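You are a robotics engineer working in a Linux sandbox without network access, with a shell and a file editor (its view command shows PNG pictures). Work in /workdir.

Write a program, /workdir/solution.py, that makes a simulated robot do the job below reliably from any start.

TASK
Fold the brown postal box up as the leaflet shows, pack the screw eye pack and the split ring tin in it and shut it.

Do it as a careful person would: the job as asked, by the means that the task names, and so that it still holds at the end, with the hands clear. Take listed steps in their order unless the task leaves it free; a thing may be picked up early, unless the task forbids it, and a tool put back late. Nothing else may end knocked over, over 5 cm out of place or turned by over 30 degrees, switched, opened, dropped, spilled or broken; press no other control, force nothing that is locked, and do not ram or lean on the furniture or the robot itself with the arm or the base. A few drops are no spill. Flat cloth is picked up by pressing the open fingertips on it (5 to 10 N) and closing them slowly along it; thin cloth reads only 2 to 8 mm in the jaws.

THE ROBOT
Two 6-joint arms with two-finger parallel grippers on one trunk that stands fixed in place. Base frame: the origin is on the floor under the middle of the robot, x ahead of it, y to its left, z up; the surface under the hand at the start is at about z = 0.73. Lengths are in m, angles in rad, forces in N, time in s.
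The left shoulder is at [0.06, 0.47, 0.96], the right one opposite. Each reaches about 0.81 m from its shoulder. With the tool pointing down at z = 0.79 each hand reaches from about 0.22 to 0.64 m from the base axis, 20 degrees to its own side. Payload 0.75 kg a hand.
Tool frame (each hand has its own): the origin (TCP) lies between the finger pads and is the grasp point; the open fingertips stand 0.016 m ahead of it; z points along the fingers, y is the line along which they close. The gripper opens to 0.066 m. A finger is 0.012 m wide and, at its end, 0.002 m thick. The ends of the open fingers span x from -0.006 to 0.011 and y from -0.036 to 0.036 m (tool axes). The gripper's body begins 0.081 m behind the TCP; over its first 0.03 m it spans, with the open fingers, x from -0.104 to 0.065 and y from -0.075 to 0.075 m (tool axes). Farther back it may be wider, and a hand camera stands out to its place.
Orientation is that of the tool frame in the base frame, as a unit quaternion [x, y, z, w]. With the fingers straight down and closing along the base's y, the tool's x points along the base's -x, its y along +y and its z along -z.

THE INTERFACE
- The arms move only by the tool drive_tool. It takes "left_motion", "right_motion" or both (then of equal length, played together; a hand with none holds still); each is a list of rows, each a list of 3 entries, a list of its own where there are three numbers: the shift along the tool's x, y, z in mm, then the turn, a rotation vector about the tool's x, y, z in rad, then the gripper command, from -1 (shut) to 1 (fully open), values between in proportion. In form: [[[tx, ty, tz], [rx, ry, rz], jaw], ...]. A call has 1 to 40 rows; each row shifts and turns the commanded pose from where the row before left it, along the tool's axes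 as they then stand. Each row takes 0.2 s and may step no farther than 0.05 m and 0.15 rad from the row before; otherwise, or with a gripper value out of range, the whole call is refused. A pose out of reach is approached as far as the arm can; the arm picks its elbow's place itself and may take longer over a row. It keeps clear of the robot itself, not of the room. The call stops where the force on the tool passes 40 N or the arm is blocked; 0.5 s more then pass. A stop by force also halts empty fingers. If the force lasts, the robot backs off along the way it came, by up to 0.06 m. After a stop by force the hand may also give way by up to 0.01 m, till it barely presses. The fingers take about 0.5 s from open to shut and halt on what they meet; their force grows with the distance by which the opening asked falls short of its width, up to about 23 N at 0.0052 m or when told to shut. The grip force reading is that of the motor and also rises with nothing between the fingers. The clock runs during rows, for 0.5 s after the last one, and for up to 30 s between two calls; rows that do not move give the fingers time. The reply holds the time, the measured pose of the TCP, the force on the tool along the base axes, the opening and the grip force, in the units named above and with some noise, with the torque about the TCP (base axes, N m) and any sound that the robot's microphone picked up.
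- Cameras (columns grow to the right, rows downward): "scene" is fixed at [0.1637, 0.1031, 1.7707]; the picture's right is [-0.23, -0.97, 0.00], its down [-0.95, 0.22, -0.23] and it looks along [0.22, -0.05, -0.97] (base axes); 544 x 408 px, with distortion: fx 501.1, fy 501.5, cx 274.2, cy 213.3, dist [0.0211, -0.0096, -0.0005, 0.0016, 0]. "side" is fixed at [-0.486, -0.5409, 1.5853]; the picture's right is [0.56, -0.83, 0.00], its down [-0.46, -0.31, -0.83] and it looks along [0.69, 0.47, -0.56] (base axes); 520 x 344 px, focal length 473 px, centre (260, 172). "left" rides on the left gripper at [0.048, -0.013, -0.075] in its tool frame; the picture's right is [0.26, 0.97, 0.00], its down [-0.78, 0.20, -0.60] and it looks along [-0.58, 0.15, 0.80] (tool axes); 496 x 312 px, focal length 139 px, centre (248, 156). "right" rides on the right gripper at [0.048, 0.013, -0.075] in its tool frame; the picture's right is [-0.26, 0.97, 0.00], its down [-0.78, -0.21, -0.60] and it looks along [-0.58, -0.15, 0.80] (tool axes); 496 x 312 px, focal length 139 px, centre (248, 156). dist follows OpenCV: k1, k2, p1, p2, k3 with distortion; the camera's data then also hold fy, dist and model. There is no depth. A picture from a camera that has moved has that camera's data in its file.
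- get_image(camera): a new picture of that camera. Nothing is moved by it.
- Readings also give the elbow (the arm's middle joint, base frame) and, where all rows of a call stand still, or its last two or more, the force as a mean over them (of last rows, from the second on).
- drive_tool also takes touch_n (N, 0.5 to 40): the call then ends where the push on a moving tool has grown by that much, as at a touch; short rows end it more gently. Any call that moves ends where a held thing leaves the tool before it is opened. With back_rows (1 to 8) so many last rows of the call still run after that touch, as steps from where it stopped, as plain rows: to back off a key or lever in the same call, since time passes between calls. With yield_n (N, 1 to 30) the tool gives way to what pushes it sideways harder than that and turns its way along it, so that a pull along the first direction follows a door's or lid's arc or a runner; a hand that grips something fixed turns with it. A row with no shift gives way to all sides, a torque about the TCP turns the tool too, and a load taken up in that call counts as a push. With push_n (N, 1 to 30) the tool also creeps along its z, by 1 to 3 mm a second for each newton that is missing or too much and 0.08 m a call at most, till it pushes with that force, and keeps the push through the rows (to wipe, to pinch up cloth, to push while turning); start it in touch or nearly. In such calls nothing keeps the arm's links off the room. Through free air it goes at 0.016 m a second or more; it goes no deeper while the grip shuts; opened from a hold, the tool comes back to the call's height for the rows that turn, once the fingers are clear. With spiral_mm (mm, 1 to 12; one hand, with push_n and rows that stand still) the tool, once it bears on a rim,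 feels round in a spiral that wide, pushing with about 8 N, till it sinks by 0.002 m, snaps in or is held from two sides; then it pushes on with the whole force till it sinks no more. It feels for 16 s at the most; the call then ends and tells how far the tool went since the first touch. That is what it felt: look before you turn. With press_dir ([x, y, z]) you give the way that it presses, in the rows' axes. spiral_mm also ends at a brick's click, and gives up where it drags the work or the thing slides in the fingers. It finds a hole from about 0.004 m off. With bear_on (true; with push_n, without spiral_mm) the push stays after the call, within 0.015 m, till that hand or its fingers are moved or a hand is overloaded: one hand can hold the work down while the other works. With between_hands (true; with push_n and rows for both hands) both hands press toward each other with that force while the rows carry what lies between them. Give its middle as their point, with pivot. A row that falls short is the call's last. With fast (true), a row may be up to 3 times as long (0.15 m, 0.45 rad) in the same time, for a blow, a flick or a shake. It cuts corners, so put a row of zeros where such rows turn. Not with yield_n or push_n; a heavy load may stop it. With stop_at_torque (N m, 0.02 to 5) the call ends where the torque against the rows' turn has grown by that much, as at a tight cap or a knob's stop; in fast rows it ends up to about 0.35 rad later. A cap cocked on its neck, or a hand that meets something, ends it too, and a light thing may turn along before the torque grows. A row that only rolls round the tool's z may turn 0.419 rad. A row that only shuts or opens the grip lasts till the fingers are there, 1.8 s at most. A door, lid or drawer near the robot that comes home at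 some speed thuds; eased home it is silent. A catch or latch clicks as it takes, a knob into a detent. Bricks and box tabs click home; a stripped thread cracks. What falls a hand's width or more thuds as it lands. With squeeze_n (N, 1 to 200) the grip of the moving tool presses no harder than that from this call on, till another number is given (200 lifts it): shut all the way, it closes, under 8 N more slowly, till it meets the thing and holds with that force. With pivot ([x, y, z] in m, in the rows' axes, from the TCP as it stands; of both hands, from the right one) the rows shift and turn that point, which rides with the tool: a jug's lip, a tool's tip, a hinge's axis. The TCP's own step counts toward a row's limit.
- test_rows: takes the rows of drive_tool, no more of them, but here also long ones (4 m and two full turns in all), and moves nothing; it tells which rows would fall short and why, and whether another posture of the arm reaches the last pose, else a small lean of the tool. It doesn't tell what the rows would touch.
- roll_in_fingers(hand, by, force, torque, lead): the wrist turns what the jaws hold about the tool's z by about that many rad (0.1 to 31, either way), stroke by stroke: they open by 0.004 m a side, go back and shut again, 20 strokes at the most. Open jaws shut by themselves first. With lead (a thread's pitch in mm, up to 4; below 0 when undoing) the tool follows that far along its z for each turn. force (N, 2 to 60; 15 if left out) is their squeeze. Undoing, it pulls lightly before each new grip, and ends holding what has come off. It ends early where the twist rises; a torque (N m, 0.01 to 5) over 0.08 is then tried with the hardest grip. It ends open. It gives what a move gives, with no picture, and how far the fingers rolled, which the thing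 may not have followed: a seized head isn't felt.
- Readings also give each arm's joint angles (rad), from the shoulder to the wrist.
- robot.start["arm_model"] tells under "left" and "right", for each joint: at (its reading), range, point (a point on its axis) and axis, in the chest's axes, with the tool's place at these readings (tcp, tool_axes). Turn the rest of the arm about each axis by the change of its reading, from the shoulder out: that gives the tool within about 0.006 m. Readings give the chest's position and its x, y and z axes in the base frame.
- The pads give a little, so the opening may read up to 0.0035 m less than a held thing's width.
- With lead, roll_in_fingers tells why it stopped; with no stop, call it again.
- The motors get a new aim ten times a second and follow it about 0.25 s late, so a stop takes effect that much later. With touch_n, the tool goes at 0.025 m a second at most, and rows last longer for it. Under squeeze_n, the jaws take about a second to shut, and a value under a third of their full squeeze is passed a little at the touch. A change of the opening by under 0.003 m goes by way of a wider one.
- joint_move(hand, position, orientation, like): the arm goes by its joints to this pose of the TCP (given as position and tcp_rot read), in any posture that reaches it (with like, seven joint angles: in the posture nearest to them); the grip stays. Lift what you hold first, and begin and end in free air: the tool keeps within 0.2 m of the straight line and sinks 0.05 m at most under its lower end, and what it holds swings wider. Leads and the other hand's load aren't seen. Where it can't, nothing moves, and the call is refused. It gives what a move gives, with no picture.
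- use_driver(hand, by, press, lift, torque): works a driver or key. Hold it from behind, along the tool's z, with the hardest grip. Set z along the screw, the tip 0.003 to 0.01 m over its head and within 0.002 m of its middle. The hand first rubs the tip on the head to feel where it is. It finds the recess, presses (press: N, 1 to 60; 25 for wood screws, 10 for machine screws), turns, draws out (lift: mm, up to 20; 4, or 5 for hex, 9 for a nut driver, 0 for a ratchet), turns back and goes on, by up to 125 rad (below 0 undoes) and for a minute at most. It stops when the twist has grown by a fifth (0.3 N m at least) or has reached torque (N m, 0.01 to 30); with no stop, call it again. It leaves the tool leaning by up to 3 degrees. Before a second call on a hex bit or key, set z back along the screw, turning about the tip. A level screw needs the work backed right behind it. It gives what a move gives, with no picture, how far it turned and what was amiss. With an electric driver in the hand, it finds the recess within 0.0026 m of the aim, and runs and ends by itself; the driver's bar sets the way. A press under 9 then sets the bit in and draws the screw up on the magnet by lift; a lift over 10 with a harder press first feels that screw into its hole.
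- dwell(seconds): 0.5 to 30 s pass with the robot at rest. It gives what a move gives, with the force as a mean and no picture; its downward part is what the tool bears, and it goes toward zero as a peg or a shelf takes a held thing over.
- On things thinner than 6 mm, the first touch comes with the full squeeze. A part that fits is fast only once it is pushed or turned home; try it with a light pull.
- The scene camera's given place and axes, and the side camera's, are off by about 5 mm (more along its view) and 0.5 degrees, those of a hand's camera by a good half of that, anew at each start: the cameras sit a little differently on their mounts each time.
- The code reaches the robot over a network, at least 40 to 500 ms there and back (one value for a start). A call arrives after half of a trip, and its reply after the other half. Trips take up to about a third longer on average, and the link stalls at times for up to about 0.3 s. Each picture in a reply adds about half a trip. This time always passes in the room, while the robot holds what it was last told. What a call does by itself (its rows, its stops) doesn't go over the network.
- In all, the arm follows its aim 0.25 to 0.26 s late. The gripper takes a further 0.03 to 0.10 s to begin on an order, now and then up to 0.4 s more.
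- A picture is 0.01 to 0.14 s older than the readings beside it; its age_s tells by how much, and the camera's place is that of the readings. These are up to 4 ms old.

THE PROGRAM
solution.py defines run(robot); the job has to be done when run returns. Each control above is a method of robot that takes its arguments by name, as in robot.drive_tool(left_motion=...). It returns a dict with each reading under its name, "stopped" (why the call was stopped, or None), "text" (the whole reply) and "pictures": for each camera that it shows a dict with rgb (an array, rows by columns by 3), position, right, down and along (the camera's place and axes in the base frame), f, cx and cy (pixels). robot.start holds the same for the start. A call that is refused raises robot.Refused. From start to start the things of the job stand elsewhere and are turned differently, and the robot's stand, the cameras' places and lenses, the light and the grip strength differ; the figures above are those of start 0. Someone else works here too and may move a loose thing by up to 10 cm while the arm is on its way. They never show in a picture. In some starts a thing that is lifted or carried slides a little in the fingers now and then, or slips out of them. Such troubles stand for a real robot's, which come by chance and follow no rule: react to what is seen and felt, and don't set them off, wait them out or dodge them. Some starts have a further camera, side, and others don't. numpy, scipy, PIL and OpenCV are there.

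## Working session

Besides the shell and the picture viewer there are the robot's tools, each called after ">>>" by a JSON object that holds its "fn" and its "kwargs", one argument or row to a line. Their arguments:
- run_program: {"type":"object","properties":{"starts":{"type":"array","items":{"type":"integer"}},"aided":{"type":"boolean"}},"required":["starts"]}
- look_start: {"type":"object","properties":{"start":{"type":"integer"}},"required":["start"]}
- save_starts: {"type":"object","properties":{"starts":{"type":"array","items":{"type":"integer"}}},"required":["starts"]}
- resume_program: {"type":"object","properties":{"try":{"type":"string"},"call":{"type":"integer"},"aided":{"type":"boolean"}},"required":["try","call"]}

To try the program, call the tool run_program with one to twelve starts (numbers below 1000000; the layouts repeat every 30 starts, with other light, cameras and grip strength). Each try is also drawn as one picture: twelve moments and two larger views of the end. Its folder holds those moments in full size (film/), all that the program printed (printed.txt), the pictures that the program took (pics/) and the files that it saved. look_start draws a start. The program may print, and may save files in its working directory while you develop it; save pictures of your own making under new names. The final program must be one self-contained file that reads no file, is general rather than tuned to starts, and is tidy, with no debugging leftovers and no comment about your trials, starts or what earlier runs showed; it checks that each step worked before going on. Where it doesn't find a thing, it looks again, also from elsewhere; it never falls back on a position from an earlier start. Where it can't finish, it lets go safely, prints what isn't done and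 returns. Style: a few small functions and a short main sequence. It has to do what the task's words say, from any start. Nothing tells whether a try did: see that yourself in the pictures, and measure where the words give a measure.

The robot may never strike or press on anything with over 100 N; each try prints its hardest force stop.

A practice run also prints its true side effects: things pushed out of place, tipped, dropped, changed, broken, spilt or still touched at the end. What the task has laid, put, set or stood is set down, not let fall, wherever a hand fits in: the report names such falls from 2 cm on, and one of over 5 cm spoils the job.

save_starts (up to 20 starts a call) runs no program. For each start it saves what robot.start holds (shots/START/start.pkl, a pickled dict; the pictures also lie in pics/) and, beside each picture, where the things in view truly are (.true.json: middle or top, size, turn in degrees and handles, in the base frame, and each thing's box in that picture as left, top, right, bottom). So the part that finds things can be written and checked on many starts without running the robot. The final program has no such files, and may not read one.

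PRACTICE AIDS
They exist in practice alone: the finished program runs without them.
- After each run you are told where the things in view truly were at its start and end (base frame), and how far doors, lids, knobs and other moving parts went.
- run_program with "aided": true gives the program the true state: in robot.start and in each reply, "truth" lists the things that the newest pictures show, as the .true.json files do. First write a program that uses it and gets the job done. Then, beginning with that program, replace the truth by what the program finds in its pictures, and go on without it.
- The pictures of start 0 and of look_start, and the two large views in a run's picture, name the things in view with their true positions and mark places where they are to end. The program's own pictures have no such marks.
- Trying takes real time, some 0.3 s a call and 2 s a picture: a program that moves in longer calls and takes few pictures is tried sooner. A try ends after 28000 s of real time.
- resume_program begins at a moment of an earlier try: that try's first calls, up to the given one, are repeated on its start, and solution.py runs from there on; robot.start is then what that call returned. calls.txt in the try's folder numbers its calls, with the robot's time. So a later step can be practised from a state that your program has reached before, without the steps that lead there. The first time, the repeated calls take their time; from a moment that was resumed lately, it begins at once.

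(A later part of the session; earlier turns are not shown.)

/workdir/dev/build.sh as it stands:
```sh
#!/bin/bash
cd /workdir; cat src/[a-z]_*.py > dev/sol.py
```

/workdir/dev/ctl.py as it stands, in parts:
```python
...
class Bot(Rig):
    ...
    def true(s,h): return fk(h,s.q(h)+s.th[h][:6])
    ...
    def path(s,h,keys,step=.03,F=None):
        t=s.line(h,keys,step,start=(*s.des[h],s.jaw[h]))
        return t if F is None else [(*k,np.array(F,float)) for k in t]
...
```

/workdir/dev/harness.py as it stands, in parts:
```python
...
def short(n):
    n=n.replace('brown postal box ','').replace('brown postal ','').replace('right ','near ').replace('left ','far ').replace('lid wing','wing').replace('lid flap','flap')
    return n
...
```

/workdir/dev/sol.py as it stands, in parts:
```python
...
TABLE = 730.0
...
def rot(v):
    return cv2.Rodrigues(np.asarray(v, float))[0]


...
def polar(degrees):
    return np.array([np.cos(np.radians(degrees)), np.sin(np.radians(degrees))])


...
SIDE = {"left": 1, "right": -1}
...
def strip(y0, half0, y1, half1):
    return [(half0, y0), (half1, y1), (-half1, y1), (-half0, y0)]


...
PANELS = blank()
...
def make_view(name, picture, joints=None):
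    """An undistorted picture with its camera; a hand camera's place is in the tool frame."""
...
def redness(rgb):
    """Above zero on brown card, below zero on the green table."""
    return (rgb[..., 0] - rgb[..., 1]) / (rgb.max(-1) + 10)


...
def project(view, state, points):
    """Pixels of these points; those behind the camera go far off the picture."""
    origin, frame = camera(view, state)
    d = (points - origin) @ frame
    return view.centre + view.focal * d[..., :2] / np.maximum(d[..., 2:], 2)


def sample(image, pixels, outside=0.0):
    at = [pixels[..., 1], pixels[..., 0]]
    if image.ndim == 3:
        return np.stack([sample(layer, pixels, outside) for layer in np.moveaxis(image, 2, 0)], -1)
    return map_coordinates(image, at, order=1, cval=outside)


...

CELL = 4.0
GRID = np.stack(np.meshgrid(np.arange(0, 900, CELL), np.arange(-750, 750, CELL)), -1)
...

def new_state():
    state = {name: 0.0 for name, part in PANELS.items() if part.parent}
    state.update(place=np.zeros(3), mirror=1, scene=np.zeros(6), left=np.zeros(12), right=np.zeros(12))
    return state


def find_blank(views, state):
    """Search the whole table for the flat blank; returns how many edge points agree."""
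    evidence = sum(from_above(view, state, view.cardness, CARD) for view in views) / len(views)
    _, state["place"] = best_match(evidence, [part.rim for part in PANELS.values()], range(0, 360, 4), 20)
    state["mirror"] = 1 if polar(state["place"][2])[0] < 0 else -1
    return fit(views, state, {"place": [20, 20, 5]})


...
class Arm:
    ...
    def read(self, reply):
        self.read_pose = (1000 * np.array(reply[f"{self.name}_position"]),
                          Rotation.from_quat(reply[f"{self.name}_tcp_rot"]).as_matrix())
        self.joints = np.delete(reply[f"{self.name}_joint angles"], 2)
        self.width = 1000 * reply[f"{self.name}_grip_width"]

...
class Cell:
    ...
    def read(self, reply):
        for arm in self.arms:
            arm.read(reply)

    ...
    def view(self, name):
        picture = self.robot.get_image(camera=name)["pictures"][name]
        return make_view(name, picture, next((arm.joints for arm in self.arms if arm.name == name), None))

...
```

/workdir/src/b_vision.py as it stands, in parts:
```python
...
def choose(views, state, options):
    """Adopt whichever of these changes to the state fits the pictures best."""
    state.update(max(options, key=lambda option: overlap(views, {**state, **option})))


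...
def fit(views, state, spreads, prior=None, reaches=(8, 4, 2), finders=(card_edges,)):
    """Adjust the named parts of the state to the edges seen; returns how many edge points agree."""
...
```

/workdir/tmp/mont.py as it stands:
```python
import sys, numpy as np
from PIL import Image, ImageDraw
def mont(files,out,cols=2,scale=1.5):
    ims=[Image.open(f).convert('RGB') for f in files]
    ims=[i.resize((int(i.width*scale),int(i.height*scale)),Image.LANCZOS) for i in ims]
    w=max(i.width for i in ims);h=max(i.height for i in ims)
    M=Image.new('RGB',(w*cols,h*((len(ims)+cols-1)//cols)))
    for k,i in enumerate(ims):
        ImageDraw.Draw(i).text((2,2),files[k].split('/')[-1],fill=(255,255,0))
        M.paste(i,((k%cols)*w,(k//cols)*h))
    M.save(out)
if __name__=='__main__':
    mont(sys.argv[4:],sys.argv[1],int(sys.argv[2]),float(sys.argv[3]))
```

View /workdir/runs/046_start21/film.png

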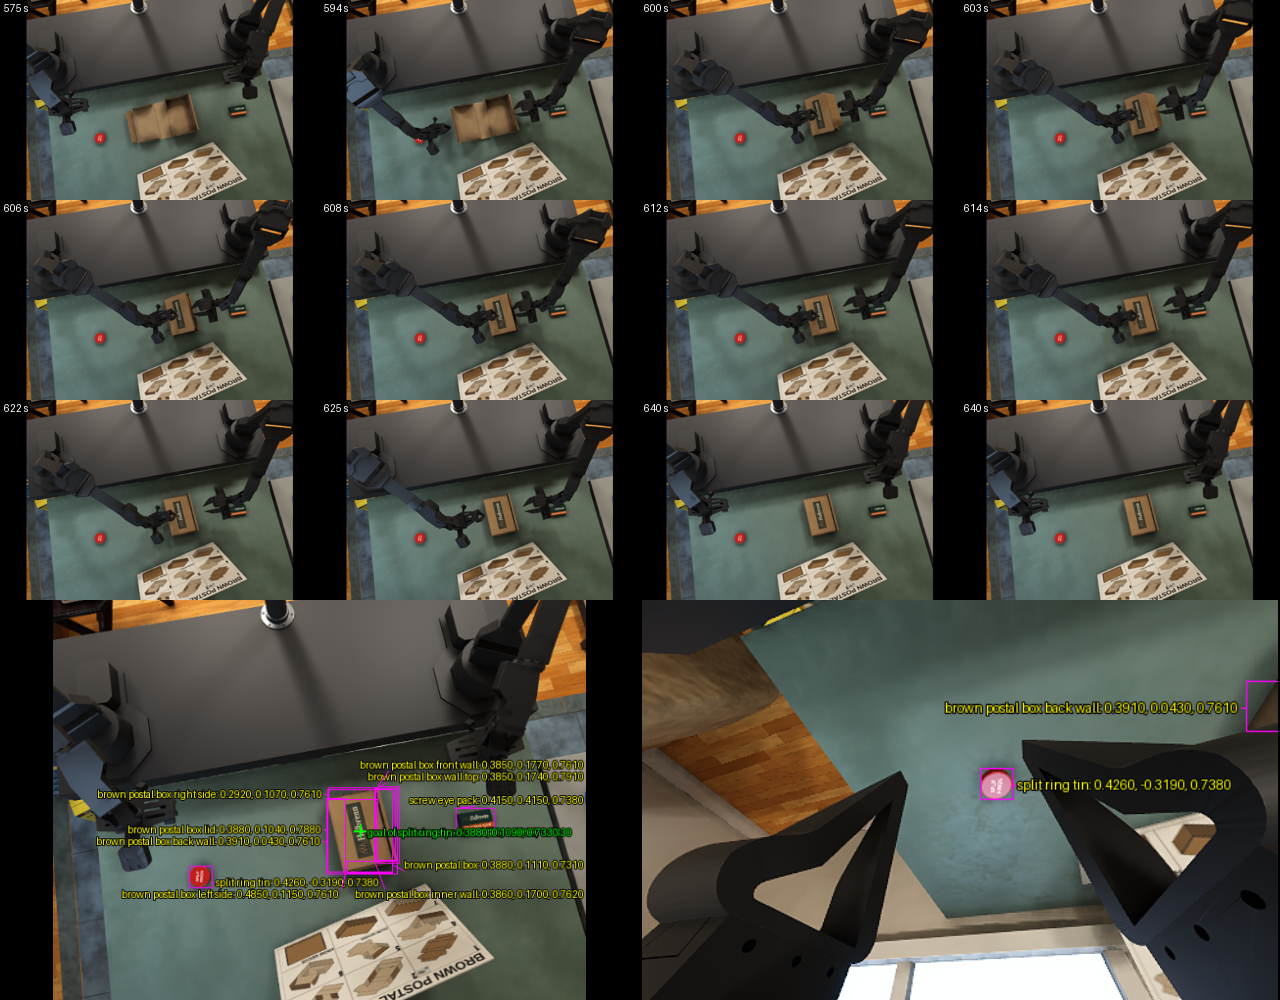

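```bash
cd /workdir
cp solution.py tmp/close046.py; cat runs/046_start21/printed.txt | tail -3
```

```text
ease [-0.7 28.5 72.6] [ -9.6 -10.2  -6.2] [  -2.9 -104.4  107.6] [-5.3  1.5 -4.9] [88, 95, 85] [-5.2 -3.   0.2] 0
off [ -1.4  86.9 170.3] [-9.2 -8.  -5.2] [  -2.9 -104.4  107.6] [-3.3  1.2 -4.6] [88, 95, 85] [-5.2 -3.   0.2] 0
end bw=88 fbe=90 ffe=90 fs=90 farwing=97 flap=85 fw=90 iw=93 lid=95 nbe=90 nfe=90 ns=91 nearwing=94 wt=87 | off [-5.2 -3.   0.2] tilt 0
```

```bash
cd /workdir; cat > tmp/it.py <<'E'
import sys; sys.path.insert(0,'/workdir/dev')
from sol import *
import pickle,json,os
rows=[];S=sorted(int(s) for s in os.listdir('shots'))
print(S)
for s in S:
    st=pickle.load(open(f'shots/{s}/start.pkl','rb'));tr=json.load(open(f'shots/{s}/pics/000_scene.true.json'));tr=tr if isinstance(tr,list) else tr.get('things',tr)
    im=cv2.copyMakeBorder(st['pictures']['scene']['rgb'],60,60,60,60,0);o=[];txt=f'{s}:'
    for n in('screw eye pack','split ring tin'):
        t=[t for t in tr if t['name']==n]
        if not t: o.append(np.zeros((128,128,3),np.uint8));txt+=' none';continue
        t=t[0];b=t['box'];cx,cy=(b[0]+b[2])//2+60,(b[1]+b[3])//2+60
        o.append(cv2.resize(im[cy-32:cy+32,cx-32:cx+32],None,fx=2,fy=2,interpolation=cv2.INTER_NEAREST));txt+=f" {t['centre'][0]*1000:.0f},{t['centre'][1]*1000:.0f}"+(f",{t['yaw']:.0f}" if 'pack' in n else '')
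    rows.append(np.hstack(o));print(txt,end=' | ')
rows=rows[:30]
cv2.imwrite('tmp/items.png',np.vstack([np.hstack(rows[i:i+5]) for i in range(0,30,5)])[...,::-1])
E
python3 tmp/it.py; python3 tmp/mont.py tmp/sc.png 4 0.6 shots/{0,3,5,8,12,14,17,19,23,26,28,29}/pics/000_scene.png
```

```text
[0, 1, 2, 3, 4, 5, 6, 7, 8, 9, 10, 11, 12, 13, 14, 15, 16, 17, 18, 19, 20, 21, 22, 23, 24, 25, 26, 27, 28, 29]
0: 524,358,-108 426,-312 | 1: 389,380,12 360,-341 | 2: 512,301,114 315,-342 | 3: 490,289,-160 265,-452 | 4: 290,317,154 355,-351 | 5: 509,510,95 528,-200 | 6: 574,325,117 596,-470 | 7: 556,329,-127 505,-369 | Traceback (most recent call last):
  File "/workdir/tmp/it.py", line 12, in <module>
    t=t[0];b=t['box'];cx,cy=(b[0]+b[2])//2+60,(b[1]+b[3])//2+60
             ~^^^^^^^
KeyError: 'box'
```

View /workdir/tmp/items.png

```text
The path /workdir/tmp/items.png does not exist. Please provide a valid path.
```

View /workdir/tmp/sc.png

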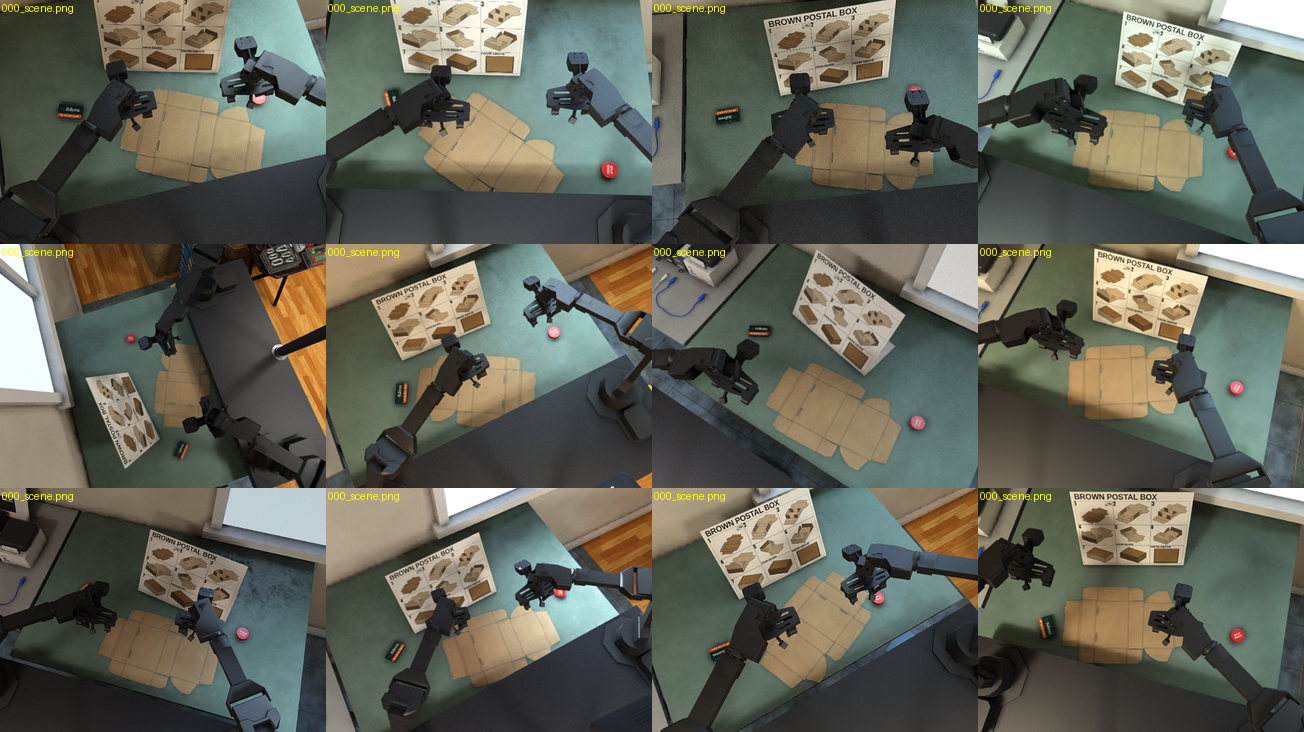

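```bash
cd /workdir; cat > tmp/it.py <<'E'
import sys; sys.path.insert(0,'/workdir/dev')
from sol import *
import pickle,json,os
rows=[]
for s in range(30):
    st=pickle.load(open(f'shots/{s}/start.pkl','rb'));o=[];T={}
    for cam,n in(('scene','screw eye pack'),('left','screw eye pack'),('scene','split ring tin'),('right','split ring tin')):
        tr=json.load(open(f'shots/{s}/pics/000_{cam}.true.json'));tr=tr if isinstance(tr,list) else tr.get('things',tr)
        im=cv2.copyMakeBorder(st['pictures'][cam]['rgb'],60,60,60,60,0)
        for t in tr: T[t['name']]=t
        t=[t for t in tr if t['name']==n and 'box' in t]
        if not t: o.append(np.zeros((96,96,3),np.uint8));continue
        b=t[0]['box'];cx,cy=(b[0]+b[2])//2+60,(b[1]+b[3])//2+60
        o.append(cv2.resize(im[cy-40:cy+40,cx-40:cx+40],(96,96),interpolation=cv2.INTER_CUBIC))
    rows.append(np.hstack(o));p,t=T['screw eye pack'],T['split ring tin']
    print(f"{s}: {p['centre'][0]*1000:.0f},{p['centre'][1]*1000:.0f},{p['yaw']:.0f} {t['centre'][0]*1000:.0f},{t['centre'][1]*1000:.0f}",end=' | ')
cv2.imwrite('tmp/items.png',np.vstack([np.hstack(rows[i:i+3]) for i in range(0,30,3)])[...,::-1])
E
python3 tmp/it.py
```

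```text
0: 524,358,-108 426,-312 | 1: 389,380,12 360,-341 | 2: 512,301,114 315,-342 | 3: 490,289,-160 265,-452 | 4: 290,317,154 355,-351 | 5: 509,510,95 528,-200 | 6: 574,325,117 596,-470 | 7: 556,329,-127 505,-369 | 8: 432,257,-32 485,-409 | 9: 575,368,87 418,-327 | 10: 305,428,178 472,-349 | 11: 395,385,-117 399,-333 | 12: 463,329,-134 540,-373 | 13: 413,425,171 419,-308 | 14: 464,271,-25 422,-434 | 15: 447,468,174 457,-283 | 16: 443,464,44 621,-257 | 17: 603,249,-59 592,-484 | 18: 530,330,-1 502,-263 | 19: 452,212,-67 489,-520 | 20: 416,246,157 346,-395 | 21: 415,415,89 426,-306 | 22: 539,360,12 407,-507 | 23: 581,319,157 571,-411 | 24: 473,420,161 381,-340 | 25: 562,374,75 381,-452 | 26: 525,376,-55 424,-403 | 27: 517,419,68 284,-363 | 28: 499,270,83 386,-368 | 29: 274,394,-147 427,-341 | 
```

View /workdir/tmp/items.png

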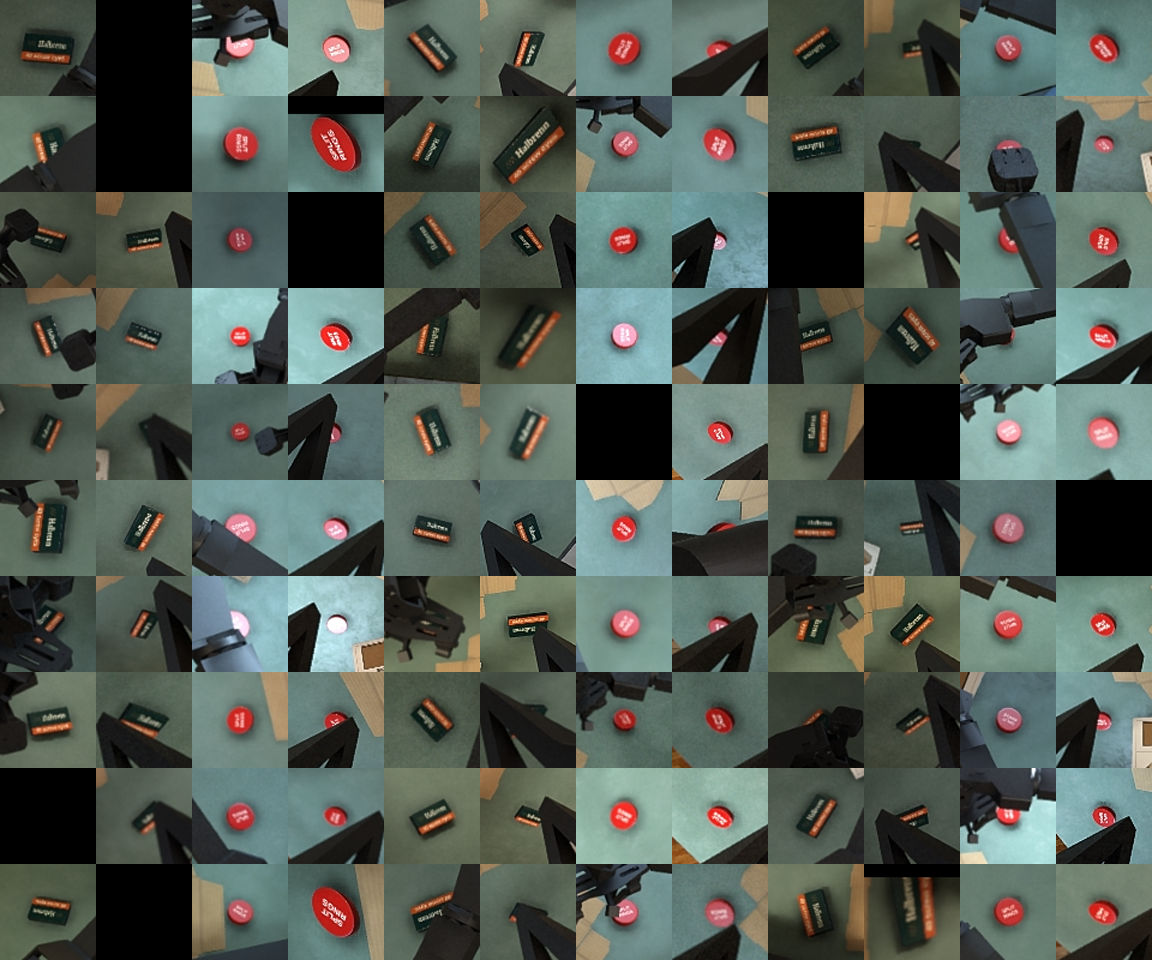

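```bash
cd /workdir; python3 - <<'E'
p='src/b_vision.py';s=open(p).read()
a=s.index("CELL = 4.0");b=s.index("def new_state")
s=s[:a]+'''CELL = 3.0
GRID = np.stack(np.meshgrid(np.arange(90, 780, CELL), np.arange(-690, 690, CELL)), -1)


def from_above(view, state, image, height, outside=0.0):
    """A picture's values on the grid of the table, for things of this height."""
    points = np.dstack([GRID, np.full(GRID.shape[:2], TABLE + height)])
    return sample(image, project(view, state, points), outside)


def contrast(evidence, outlines, turn, margin):
    """For each place on the grid, the mean evidence inside the outlines less that in a band round them."""
    half = int((max(np.linalg.norm(o, axis=1).max() for o in outlines) + margin) / CELL) + 2
    inside = np.zeros((2 * half + 1,) * 2, np.float32)
    for outline in outlines:
        cells = outline[:, :2] @ rot(np.radians(turn) * Z)[:2, :2].T / CELL + half
        cv2.fillPoly(inside, [np.round(16 * cells).astype(np.int32)], 1.0, shift=4)
    width = 2 * int(margin / CELL) + 1
    band = cv2.dilate(inside, cv2.getStructuringElement(cv2.MORPH_ELLIPSE, (width, width))) - inside
    return cv2.filter2D(evidence, -1, inside / inside.sum() - band / band.sum(), borderType=cv2.BORDER_CONSTANT)


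def best_match(scores_at, turns):
    """The highest score over the grid and these turns, and its place (x, y, turn)."""
    found = []
    for turn in turns:
        scores = scores_at(turn)
        cell = np.unravel_index(scores.argmax(), scores.shape)
        found.append((scores[cell], np.r_[GRID[cell], turn]))
    return max(found, key=lambda match: match[0])


'''+s[b:]
s=s.replace('''    _, state["place"] = best_match(evidence, [part.rim for part in PANELS.values()], range(0, 360, 4), 20)
''','''    outlines = [part.rim for part in PANELS.values()]
    _, state["place"] = best_match(lambda turn: contrast(evidence, outlines, turn, 20), range(0, 360, 4))
''')
s+='''
def find_tin(view, state):
    """Score and place of the tin: a disc that is redder or pinker than all round it."""
    red, green, blue = np.moveaxis(view.rgb, 2, 0)
    pinkness = np.clip((red + blue - 2 * green) / (view.rgb.max(-1) + 30), -0.1, 0.3) / 0.4
    evidence = from_above(view, state, pinkness, 9)
    disc = 26 * np.array([polar(angle) for angle in range(0, 360, 15)])
    return best_match(lambda turn: contrast(evidence, [disc], turn, 12), [0])


def find_pack(view, state):
    """Score and place of the pack: an orange stripe along one edge of a dark oblong."""
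    orange = from_above(view, state, np.clip((redness(view.rgb) - 0.25) * 6, 0, 1), 17)
    dark = from_above(view, state, -np.log(view.rgb.mean(-1) + 10), 17, -4.0)
    stripe, body = np.array(strip(-23, 42, -12, 42)), np.array(strip(-10, 42, 23, 42))

    def scores_at(turn):
        return contrast(orange, [stripe], turn, 9) * np.clip(3 * contrast(dark, [body], turn, 9), 0, 1.5) / 1.2

    return best_match(scores_at, range(0, 360, 4))

'''
open(p,'w').write(s)
E
dev/build.sh; cat > tmp/it2.py <<'E'
import sys,time; sys.path.insert(0,'/workdir/dev')
from sol import *
import pickle,json,os
for s in range(30):
    st=pickle.load(open(f'shots/{s}/start.pkl','rb'));T={};txt=f'{s:2d}';state=new_state();t0=time.time()
    for cam in('scene','left','right'):
        tr=json.load(open(f'shots/{s}/pics/000_{cam}.true.json'));tr=tr if isinstance(tr,list) else tr.get('things',tr)
        for t in tr: T[t['name']]=t
    for n,f in(('screw eye pack',find_pack),('split ring tin',find_tin)):
        for cam in('scene','left','right'):
            v=make_view(cam,st['pictures'][cam],np.delete(st[cam+'_joint angles'],2) if cam in SIDE else None)
            sc,pl=f(v,state);d=np.linalg.norm(pl[:2]-1000*np.array(T[n]['centre'][:2]))
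            txt+=f" {sc:4.2f}"+(f"*{d:2.0f}"+(f"/{(pl[2]-T[n]['yaw']+180)%360-180:4.0f}" if 'pack' in n else '') if d<60 else '   '+' '*5*('pack' in n))
        txt+=' |'
    print(txt)
print(time.time()-t0)
E
python3 tmp/it2.py
```

```text
 0 0.92* 7/   0 0.12         0.24         | 0.62* 7 0.10    0.76*15 |
 1 0.57*11/  -4 0.63* 6/  -4 0.34         | 0.81* 4 0.30    0.45*18 |
 2 0.80*19/   2 0.17*23/   6 0.20         | 0.81*26 0.64*45 0.70*16 |
 3 0.28*12/   0 0.49         0.17         | 0.80*13 0.13    0.69*14 |
 4 0.45* 4/   2 0.37*16/   2 0.19         | 0.78* 3 0.25    0.76* 2 |
 5 0.78*10/   1 0.32         0.26         | 0.40* 7 0.52*46 0.67*21 |
 6 0.51*12/   3 0.74*27/  -1 0.41         | 0.73*16 0.24    0.24    |
 7 0.47*17/   3 0.76*20/  -5 0.24         | 0.80*18 0.25    0.55*11 |
 8 0.23         0.11         0.19         | 0.51*26 0.69*46 0.75* 8 |
 9 0.47* 4/   1 0.45*23/  -7 0.13         | 0.74* 7 0.24    0.67*30 |
10 0.31* 5/  -2 0.51*11/   2 0.41         | 0.73* 5 0.24    0.50*58 |
11 0.53*10/   1 0.72*19/   1 0.14         | 0.28* 4 0.30    0.74*31 |
12 0.49* 4/   2 0.21         0.32         | 0.70* 3 0.59*55 0.43*53 |
13 0.65*10/   1 0.49*16/   1 0.17*10/  17 | 0.20    0.24    0.60* 4 |
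14 0.79*11/   1 0.11         0.21         | 0.70*12 0.73*36 0.71*13 |
15 0.67*17/  -2 0.84*13/  -2 0.15*49/  26 | 0.75*31 0.24    0.56* 9 |
16 0.58*11/  -4 0.56*14/   8 0.23         | 0.77*16 0.17    0.39    |
17 0.66*15/  -1 0.06*13/ 179 0.36         | 0.77* 9 0.31    0.26*57 |
18 0.19*17/   1 0.38*25/   1 0.57         | 0.30*17 0.56*10 0.26    |
19 0.15         0.68*10/   3 0.23         | 0.77* 7 0.39    0.52*37 |
20 0.30*18/  -1 0.84* 6/  -1 0.45*13/   7 | 0.83*17 0.33    0.65*27 |
21 0.65*36/ 179 0.61         0.45         | 0.79* 3 0.25    0.56*22 |
22 0.80* 8/   0 0.06         0.18         | 0.64* 6 0.37    0.76*12 |
23 0.28*28/  -1 0.59         0.34         | 0.77*14 0.55*27 0.60* 6 |
24 0.09         0.24*21/   3 0.25*51/  11 | 0.78* 7 0.30    0.54*54 |
25 0.75*11/   1 0.56         0.21         | 0.81* 3 0.24    0.55*37 |
26 0.66* 5/  -5 0.32*39/   3 0.31         | 0.62*13 0.32    0.65*16 |
27 0.75*15/   0 0.14         0.19         | 0.74*17 0.26    0.75*21 |
28 0.54*10/   1 0.14         0.42         | 0.66* 5 0.68*34 0.61*31 |
29 0.48*14/  -1 0.39*26/  -1 0.09         | 0.78*14 0.24    0.60*16 |
6.643814325332642
```

```bash
cd /workdir; cat > tmp/it3.py <<'E'
import sys,time; sys.path.insert(0,'/workdir/dev')
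from sol import *
import pickle
o=[]
for s,cam in((3,'left'),(6,'right'),(18,'right'),(21,'left'),(21,'scene'),(23,'left'),(25,'left'),(28,'right')):
    st=pickle.load(open(f'shots/{s}/start.pkl','rb'));state=new_state()
    v=make_view(cam,st['pictures'][cam],np.delete(st[cam+'_joint angles'],2) if cam in SIDE else None)
    sc,pl=find_pack(v,state);im=v.rgb.astype(np.uint8).copy()
    P=np.c_[np.array(strip(-24,42,24,42)),[17]*4]@rot(np.radians(pl[2])*Z).T+[*pl[:2],TABLE]
    cv2.polylines(im,[project(v,state,P).astype(np.int32)],True,(255,0,255));o.append(cv2.resize(im,(400,260)));print(s,pl)
cv2.imwrite('tmp/items.png',np.vstack([np.hstack(o[:4]),np.hstack(o[4:])])[...,::-1])
E
python3 tmp/it3.py
```

```text
3 [162. 369.  92.]
6 [ 318. -690.  184.]
18 [510. 273.   0.]
21 [171. 552.  92.]
21 [450. 408. 268.]
23 [162. 363.  88.]
25 [498. 336.  80.]
28 [480. 213.  84.]
```

View /workdir/tmp/items.png

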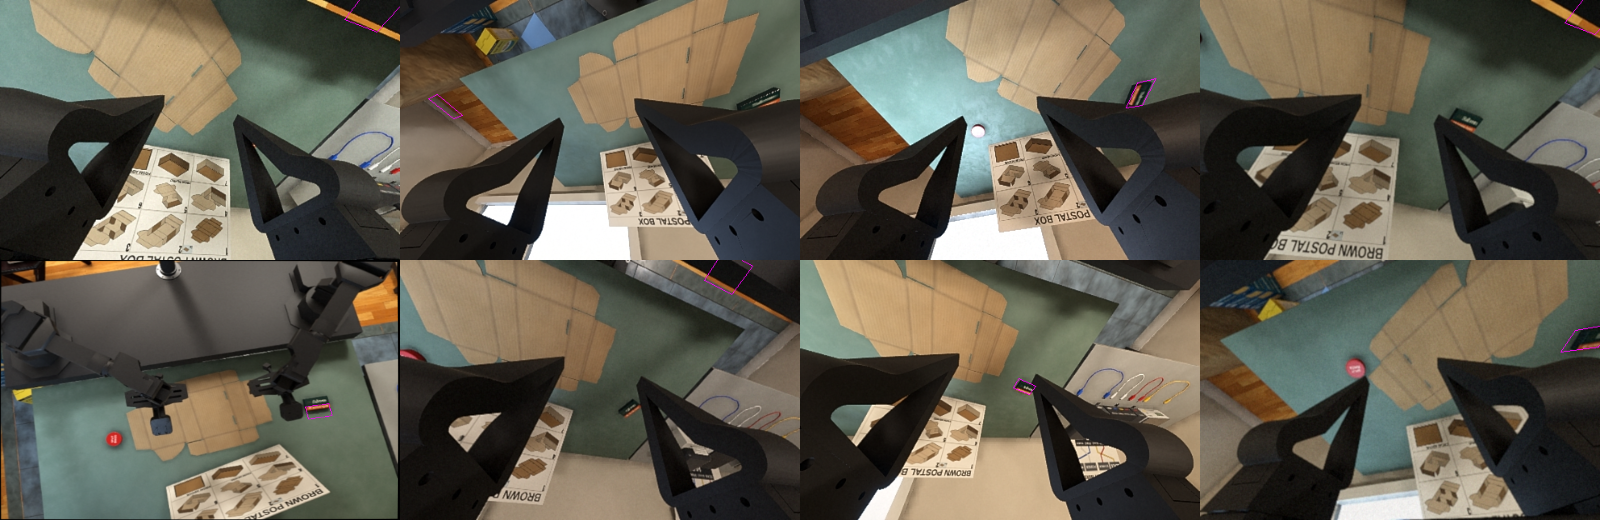

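```bash
cd /workdir; python3 - <<'E'
p='src/b_vision.py';s=open(p).read()
s=s.replace('''    stripe, body = np.array(strip(-23, 42, -12, 42)), np.array(strip(-10, 42, 23, 42))

    def scores_at(turn):
        return contrast(orange, [stripe], turn, 9) * np.clip(3 * contrast(dark, [body], turn, 9), 0, 1.5) / 1.2
''','''    stripe, body, beside = (np.array(strip(y0, 42, y1, 42)) for y0, y1 in ((-23, -12), (-10, 23), (-58, -25)))

    def scores_at(turn):
        darker = contrast(dark, [body], turn, 9) - np.maximum(contrast(dark, [beside], turn, 9), 0)
        return contrast(orange, [stripe], turn, 9) * np.clip(2.5 * darker, 0, 1.25)
''')
s=s.replace("np.arange(90, 780, CELL), np.arange(-690, 690, CELL)","np.arange(90, 780, CELL), np.arange(-660, 660, CELL)")
s=s.replace('''        scores = scores_at(turn)
''','''        scores = scores_at(turn) * (GRID[..., 0] > 220)
''')
open(p,'w').write(s)
E
dev/build.sh; sed -i 's/if d<60/if d<99/' tmp/it2.py; python3 tmp/it2.py | cut -c1-48 | paste - - 
cat > tmp/mkset.py <<'E'
import sys,pickle,glob,copy; sys.path.insert(0,'/workdir/dev')
from harness import *
out=[]
for r in sorted(glob.glob('runs/0[2-9]*/log.pkl')):
    if int(r[5:8])<24: continue
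    L=pickle.load(open(r,'rb'));i=0;prev=None
    while i<len(L)-2:
        tri=L[i:i+3]
        if [e['args'].get('camera') for e in tri]!=['scene','left','right'] or 'state' not in tri[0]: i+=1;continue
        i+=3
        if prev==tri[0]['call']-1: prev=tri[2]['call'];continue
        prev=tri[2]['call'];T={}
        for e in tri:
            for t in e['r'].get('truth',[]): T[short(t['name'])]=t
        A={n:t['now'] for n,t in T.items() if 'now' in t}
        if 'box' not in T: continue
        P=[(e['args']['camera'],e['r']['pictures'][e['args']['camera']],e['joints'].get(e['args']['camera'])) for e in tri]
        out.append(dict(run=r[5:8],call=tri[0]['call'],state=tri[0]['state'],A=A,pics=P,place=np.r_[np.array(T['box']['centre'][:2])*1000,T['box']['yaw']]))
pickle.dump(out,open('tmp/set.pkl','wb'));print(len(out))
for o in out: print(o['run'],o['call'],{n:round(v) for n,v in o['A'].items() if abs(v-o['state'][n])>1.5})
E
python3 tmp/mkset.py | tail -50 | cut -c1-170
```

```text
 0 0.83* 4/   0 0.10         0.23         | 0.62	 1 0.23*13/   4 0.53* 8/   4 0.45         | 0.81
 2 0.62*17/   6 0.17*23/   6 0.20         | 0.81	 3 0.28*12/   0 0.10*60/  44 0.15         | 0.80
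 4 0.25*13/   2 0.22*23/  -6 0.16         | 0.78	 5 0.59*10/   1 0.24         0.26         | 0.40
 6 0.49*13/   3 0.71*27/   3 0.23         | 0.73	 7 0.34*17/   3 0.76*20/  -5 0.24         | 0.80
 8 0.18         0.11         0.25         | 0.51	 9 0.27         0.41         0.13         | 0.74
10 0.26* 5/  -2 0.51*11/   2 0.41         | 0.73	11 0.43*10/  -3 0.52*16/   1 0.14         | 0.28
12 0.35* 4/   2 0.19         0.29         | 0.70	13 0.50*10/   1 0.37*16/   1 0.20         | 0.20
14 0.50* 8/   1 0.11         0.32         | 0.70	15 0.52*17/  -2 0.76*13/  -2 0.11*49/  30 | 0.75
16 0.36*13/   0 0.52*17/   4 0.23         | 0.77	17 0.53*15/  -1 0.06*13/ 179 0.15         | 0.77
18 0.12*41/ 173 0.18*19/  13 0.45         | 0.30	19 0.15         0.50*10/  -5 0.37         | 0.77
20 0.30*18/  -1 0.68* 6/  -1 0.29*13/   7 | 0.83	21 0.22*13/  -5 0.18*79/ 159 0.44         | 0.79
22 0.58* 8/   0 0.05*53/-148 0.42         | 0.64	23 0.25*23/  -1 0.21*16/   7 0.34         | 0.77
24 0.09         0.22*32/  15 0.26         | 0.78	25 0.27*11/   1 0.47*73/   5 0.33         | 0.81
26 0.33         0.25*40/   3 0.27         | 0.62	27 0.53*12/   4 0.11         0.21         | 0.74
28 0.42*10/   1 0.14         0.42*60/   1 | 0.66	29 0.26* 9/  -1 0.24*30/  -9 0.09         | 0.78
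7.039309501647949	
026 58 {}
026 76 {}
026 101 {}
027 87 {'near side': 82}
027 92 {}
027 105 {'near back ear': 86, 'near side': 78}
027 116 {'far back ear': 86}
027 121 {}
027 133 {'near front ear': 85}
027 144 {'far front ear': 84}
027 149 {}
027 156 {'front wall': 22}
035 131 {'near front ear': 67}
035 140 {'far front ear': 66, 'far side': 76}
035 145 {}
035 152 {'near side': 70, 'far side': 69, 'front wall': 22}
037 45 {}
038 45 {}
038 54 {'far side': 86, 'far back ear': -11}
038 61 {'far front ear': -11}
038 68 {'near side': 2, 'far front ear': -11}
038 74 {'near side': 26}
038 83 {'near side': 91, 'near back ear': -31, 'near front ear': -31}
038 90 {}
038 105 {'near side': 81}
038 118 {'far back ear': 86, 'far side': 80}
038 123 {}
038 138 {'near front ear': 88}
038 151 {'far front ear': 85}
038 156 {'far side': 86, 'near side': 92}
038 161 {}
038 168 {'front wall': 0}
039 168 {'front wall': 1}
039 174 {'front wall': 21, 'wall top': 6}
040 206 {'wall top': 77, 'front wall': 90, 'inner wall': 102, 'far front ear': 90}
041 214 {'wall top': 88, 'inner wall': 91}
041 221 {}
041 229 {'near wing': 2}
041 235 {'near wing': 24}
041 246 {'near wing': 95}
041 256 {}
041 264 {'far wing': 13}
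041 275 {'far wing': 98}
041 285 {'flap': 11}
041 296 {'flap': 100}
043 330 {'lid': 54, 'back wall': 50}
044 294 {'flap': 62}
044 335 {'flap': 47}
045 327 {'flap': 52, 'lid': 52, 'back wall': 51}
046 327 {'flap': 85, 'lid': 95, 'back wall': 88, 'far back ear': 90}
```

```bash
cd /workdir; python3 - <<'E'
p='src/b_vision.py';s=open(p).read()
a=s.index("def contrast(");b=s.index("def best_match")
s=s[:a]+'''def stencil(outlines, turn, margin=0):
    """Grid weights that average over these outlines, less the average over a band round them."""
    half = int((max(np.linalg.norm(o, axis=1).max() for o in outlines) + margin) / CELL) + 2
    inside = np.zeros((2 * half + 1,) * 2, np.float32)
    for outline in outlines:
        cells = np.array(outline)[:, :2] @ rot(np.radians(turn) * Z)[:2, :2].T / CELL + half
        cv2.fillPoly(inside, [np.round(16 * cells).astype(np.int32)], 1.0, shift=4)
    width = 2 * int(margin / CELL) + 1
    band = cv2.dilate(inside, cv2.getStructuringElement(cv2.MORPH_ELLIPSE, (width, width))) - inside
    return inside / inside.sum() - band / max(band.sum(), 1)


def sweep(evidence, weights):
    return cv2.filter2D(evidence, -1, weights, borderType=cv2.BORDER_CONSTANT)


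'''+s[b:]
s=s.replace("contrast(evidence, outlines, turn, 20)","sweep(evidence, stencil(outlines, turn, 20))").replace("contrast(evidence, [disc], turn, 12)","sweep(evidence, stencil([disc], turn, 12))")
a=s.index("    stripe, body, beside");b=s.index("    return best_match(scores_at, range")
s=s[:a]+'''
    def scores_at(turn):
        stripe, body, beside = (stencil([strip(y0, 41, y1, 41)], turn) for y0, y1 in ((-22, -13), (-7, 22), (-40, -28)))
        striped = sweep(orange, stripe) - np.maximum(sweep(orange, body), sweep(orange, beside))
        return striped * np.clip(3 * (sweep(dark, body) - sweep(dark, beside)), 0, 1)

'''+s[b:]
open(p,'w').write(s)
E
dev/build.sh; python3 tmp/it2.py | cut -c1-41 | paste - - -
```

```text
 0 0.83* 9/   0 0.27         0.48        	 1 0.22*13/   0 0.62* 8/   0 0.73        	 2 0.72*19/  -2 0.41*18/  10 0.38*41/ 178
 3 0.40*26/   4 0.15*29/  16 0.50        	 4 0.66* 7/   2 0.51*13/   2 0.34        	 5 0.72*10/   1 0.63         0.42        
 6 0.65*13/   3 0.65*27/  -5 0.56        	 7 0.63*17/   3 0.79*18/  -1 0.48        	 8 0.48         0.41         0.36        
 9 0.41* 4/   1 0.63         0.21        	10 0.56*20/  -2 0.84* 9/  -2 0.52        	11 0.62* 6/   1 0.63*16/   1 0.65        
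12 0.65* 4/   2 0.51         0.63        	13 0.60*10/   1 0.50*16/   1 0.39*34/   1	14 0.79*11/   1 0.17         0.42        
15 0.74*19/   2 0.71*13/  -2 0.30        	16 0.42*15/   0 0.45*18/   8 0.53        	17 0.53*22/  -1 0.15*44/ 135 0.44        
18 0.36*50/   9 0.63*22/   5 0.70        	19 0.21         0.69*13/  -1 0.63        	20 0.45*16/   3 0.78* 6/  -1 0.75*15/   7
21 0.39*47/  15 0.60*68/ 175 0.53        	22 0.82* 8/   0 0.07         0.61        	23 0.48*19/  -1 0.68* 8/  -1 0.38        
24 0.14         0.31*51/ -21 0.55*48/   3	25 0.23*12/   5 0.65*73/   9 0.68        	26 0.71* 9/   3 0.50*37/  -1 0.56        
27 0.72*15/   0 0.27         0.32        	28 0.73*10/   1 0.21         0.46*31/   1	29 0.85*10/  -1 0.60*37/  -1 0.24        
11.769009113311768		
```

```bash
cd /workdir; sed -i "s/^for s,cam in.*/for s,cam in((1,'right'),(5,'left'),(9,'left'),(11,'right'),(12,'right'),(19,'right'),(22,'right'),(8,'scene')):/" tmp/it3.py; python3 tmp/it3.py
```

```text
1 [ 297. -660.  172.]
5 [ 525. -234.  276.]
9 [252. 552. 268.]
11 [ 438. -564.  184.]
12 [ 573. -402.  144.]
19 [ 336. -660.  180.]
22 [ 399. -660.  180.]
8 [ 483. -393.  212.]
```

View /workdir/tmp/items.png

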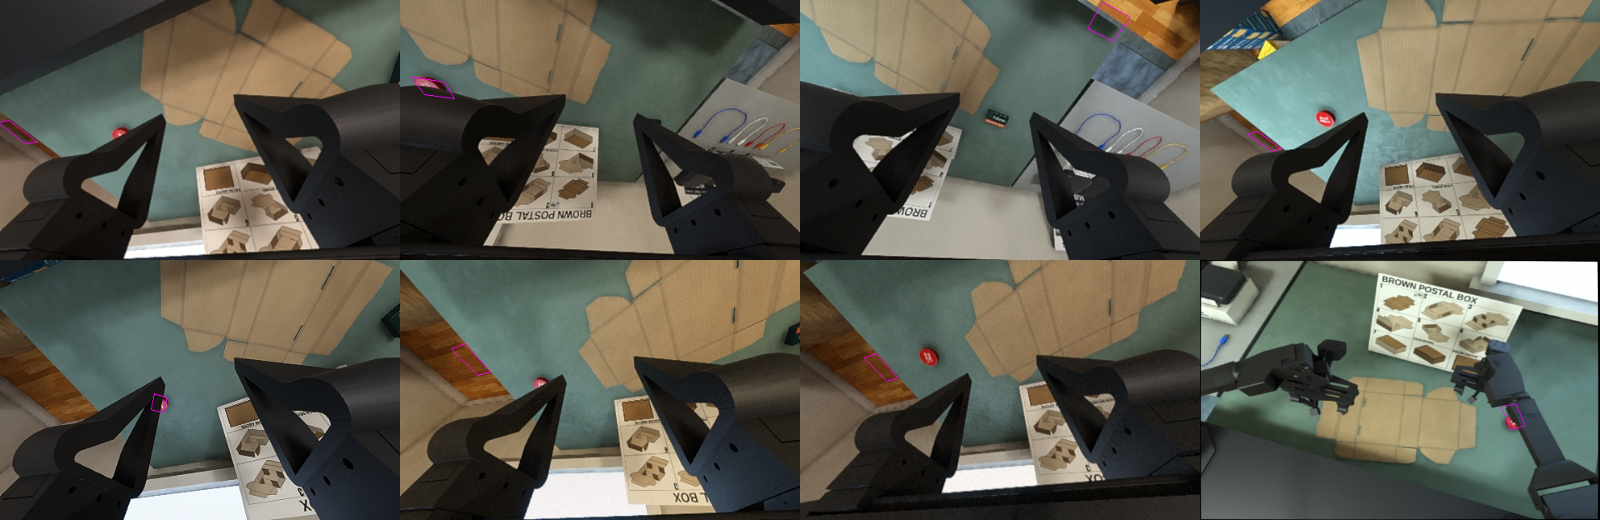

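```bash
cd /workdir; python3 - <<'E'
p='src/b_vision.py';s=open(p).read()
a=s.index("def find_pack")
s=s[:a]+'''def find_pack(view, state):
    """Score and place of the pack: an orange stripe along one edge of a dark oblong."""
    yellowness = (view.rgb[..., 1] - view.rgb[..., 2]) / (view.rgb.max(-1) + 10)
    orange = np.clip(np.minimum(6 * (redness(view.rgb) - 0.22), 12 * (yellowness - 0.05)), 0, 1)
    orange = from_above(view, state, orange, 17)
    dark = from_above(view, state, -np.log(view.rgb.mean(-1) + 10), 17)

    def scores_at(turn):
        stripe, body, *sides = (stencil([strip(y0, 41, y1, 41)], turn)
                                for y0, y1 in ((-22, -13), (-7, 22), (-40, -28), (32, 44)))
        striped = sweep(orange, stripe) - np.maximum(sweep(orange, body), sweep(orange, sides[0]))
        darker = sweep(dark, body) - np.maximum(*(sweep(dark, side) for side in sides))
        return striped * np.clip(4 * darker, 0, 1)

    return best_match(scores_at, range(0, 360, 4))

'''
s=s.replace("scores_at(turn) * (GRID[..., 0] > 220)","scores_at(turn) * (GRID[..., 0] > 220) * (abs(GRID[..., 1]) < 600)")
open(p,'w').write(s)
E
dev/build.sh; python3 tmp/it2.py | cut -c1-41 | paste - - -
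```

```text
 0 0.90* 9/   0 0.25         0.18        	 1 0.32*13/   0 0.75* 8/   0 0.07        	 2 0.83*19/  -2 0.49*18/  10 0.14* 9/  18
 3 0.45*15/   0 0.10*76/  36 0.03        	 4 0.79* 9/   2 0.74*13/   2 0.02        	 5 0.80*10/   1 0.15         0.08        
 6 0.77*14/   3 0.75*27/   3 0.44        	 7 0.72*20/  -1 0.87*18/  -1 0.17        	 8 0.00         0.18*84/ -28 0.03        
 9 0.59* 1/   1 0.63*23/  -3 0.07        	10 0.68* 8/  -2 0.87* 8/   2 0.11        	11 0.71*10/  -3 0.69*16/   1 0.65        
12 0.81* 4/   2 0.15         0.02        	13 0.73*10/   1 0.65*17/   1 0.26        	14 0.87*11/  -3 0.23         0.00        
15 0.83*19/   2 0.80*16/  -2 0.11        	16 0.62*15/   0 0.63*14/   8 0.01        	17 0.69*19/  -1 0.23*21/ 171 0.00        
18 0.27         0.71*34/  -3 0.44*87/-175	19 0.34         0.77*13/  -1 0.07*40/   7	20 0.52*25/  -1 0.86* 6/  -1 0.70*14/   7
21 0.45*37/  11 0.29*57/ 167 0.10        	22 0.90* 8/   0 0.11         0.02        	23 0.32         0.68*12/  -1 0.15        
24 0.20         0.41*58/   3 0.69*48/   3	25 0.35*35/ 173 0.72*73/   9 0.25        	26 0.84* 8/   3 0.36*34/  19 0.11        
27 0.82*15/   0 0.35         0.05        	28 0.25*19/ -11 0.21*14/  -7 0.23*49/  41	29 0.92*14/  -1 0.61*44/  -1 0.07        
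10.634510517120361		
```

```bash
cd /workdir; cat >> src/b_vision.py <<'E'

def climb(views, state, steps=(48, 24, 12, 6)):
    """Shift and turn the box as believed for as long as it covers more card."""
    moves = np.vstack([np.zeros(3), np.diag([1, 1, 0.3]), -np.diag([1, 1, 0.3])])
    for step in steps:
        before = None
        while before is None or (before != state["place"]).any():
            before = state["place"]
            choose(views, state, [{"place": before + step * move} for move in moves])


def observe(views, state, creases=()):
    """Update the box's place and the angles of these creases; returns how many edge points agree."""
    for _ in range(2 if creases else 1):
        for name in creases:
            choose(views, state, [{name: angle} for angle in (state[name], *range(0, 121, 6))])
        climb(views, state)
    return fit(views, state, {"place": [10, 10, 3], **{name: 8 for name in creases}}, reaches=(10, 5, 3, 2))

E
dev/build.sh; cat > tmp/ap.py <<'E'
import sys,pickle,copy,time; sys.path.insert(0,'/workdir/dev')
from harness import *
S=pickle.load(open('tmp/set.pkl','rb'));rng=np.random.default_rng(0);kick=float(sys.argv[1])
for o in S:
    st=copy.deepcopy(o['state']);V=[make_view(*p) for p in o['pics']]
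    names=[n for n,v in o['A'].items() if abs(v-st[n])>1.5 and not('ear' in n.split()[-1] and v<0) and n!='wall top']
    if o['run']=='040': st.update(o['A']);names=[]
    if o['run']=='038' and o['call']==168: names=['front wall']
    st['place']=st['place']+kick*np.r_[polar(rng.uniform(0,360)),rng.uniform(-.15,.15)]
    t=time.time();n=observe(V,st,names);d=o['place']-st['place'];d[2]=(d[2]+180)%360-180
    print(o['run'],o['call'],n,d,' '.join(f"{k}:{o['A'][k]:.0f}/{st[k]:.0f}" for k in names),f'{time.time()-t:.1f}s')
E
python3 tmp/ap.py 0
```

```text
024 58 292 [5.2 4.8 1. ] front wall:14/15 0.5s
025 58 257 [4.9 4.4 0.1]  0.3s
025 76 393 [5.9 4.9 0.1]  0.2s
025 99 275 [4.7 4.8 0.3]  0.3s
026 58 284 [5.2 4.4 0.4]  0.3s
026 76 425 [6.1 4.3 1. ]  0.2s
026 101 346 [6.2 5.7 1. ]  0.2s
027 87 297 [5.3 5.2 1. ] near side:82/82 0.4s
027 92 480 [5.9 4.9 0.9]  0.2s
027 105 290 [6.1 6.1 0.8] near back ear:86/86 near side:78/79 0.6s
027 116 329 [6.  5.2 0.8] far back ear:86/91 0.4s
027 121 406 [5.5 5.  1.2]  0.2s
027 133 273 [6.  5.  0.8] near front ear:85/83 0.4s
027 144 270 [6.3 6.2 0.9] far front ear:84/88 0.4s
027 149 425 [6.4 5.1 1.1]  0.2s
027 156 282 [6.  7.1 1. ] front wall:22/21 0.5s
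035 131 258 [5.7 5.2 0.8] near front ear:67/68 0.4s
035 140 266 [5.3 5.7 0.9] far front ear:66/118 far side:76/78 0.6s
035 145 438 [6.  4.9 1.1]  0.2s
035 152 272 [4.9 6.2 1. ] near side:70/69 far side:69/71 front wall:22/23 0.8s
037 45 346 [4.7 4.9 0.3]  0.2s
038 45 313 [3.8 5.7 0.2]  0.2s
038 54 288 [4.3 5.7 1.1] far side:86/86 0.4s
038 61 296 [6.  5.4 0.5]  0.2s
038 68 325 [5.1 4.9 0.6] near side:2/2 0.4s
038 74 347 [5.8 5.1 1. ] near side:26/25 0.4s
038 83 303 [5.8 5.  0.9] near side:91/91 0.5s
038 90 368 [5.1 4.6 0.5]  0.3s
038 105 340 [6.  5.6 0.5] near side:81/82 0.5s
038 118 366 [5.6 4.4 0.5] far back ear:86/93 far side:80/80 0.6s
038 123 384 [5.7 5.3 0.6]  0.2s
038 138 324 [6.  4.1 0.2] near front ear:88/88 0.4s
038 151 301 [5.7 6.2 0.5] far front ear:85/119 0.4s
038 156 213 [4.2 5.4 0.7] far side:86/86 near side:92/90 0.6s
038 161 378 [5.8 4.5 0.4]  0.2s
038 168 330 [4.9 5.9 0.4] front wall:0/-1 0.4s
039 168 337 [5.1 5.5 0.4] front wall:1/-0 0.4s
039 174 309 [5.3 5.4 0.3] front wall:21/25 0.5s
040 206 420 [6.1 4.7 0.4]  0.2s
041 214 453 [5.7 6.5 0.4] inner wall:91/-0 0.4s
041 221 401 [2.7 4.7 0.8]  0.3s
041 229 494 [3.7 6.1 0.9] near wing:2/2 0.5s
041 235 459 [4.4 5.7 0.3] near wing:24/24 0.5s
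041 246 462 [4.9 5.  0.7] near wing:95/96 0.5s
041 256 446 [3.5 5.  0.6]  0.3s
041 264 413 [4.2 4.6 0.1] far wing:13/14 0.4s
041 275 497 [4.  5.1 0.4] far wing:98/90 0.4s
041 285 361 [4.7 4.2 0.2] flap:11/11 0.4s
041 296 539 [4.9 4.6 1. ] flap:100/102 0.6s
043 330 447 [4.6 4.6 1. ] lid:54/39 back wall:50/49 0.7s
044 294 490 [5.1 5.2 1.2] flap:62/62 0.4s
044 335 490 [5.  4.8 0.3] flap:47/48 0.4s
045 327 340 [4.2 4.3 0.9] flap:52/127 lid:52/19 back wall:51/63 0.8s
046 327 456 [4.9 5.1 0.3] flap:85/120 lid:95/81 back wall:88/91 far back ear:90/86 0.8s
```

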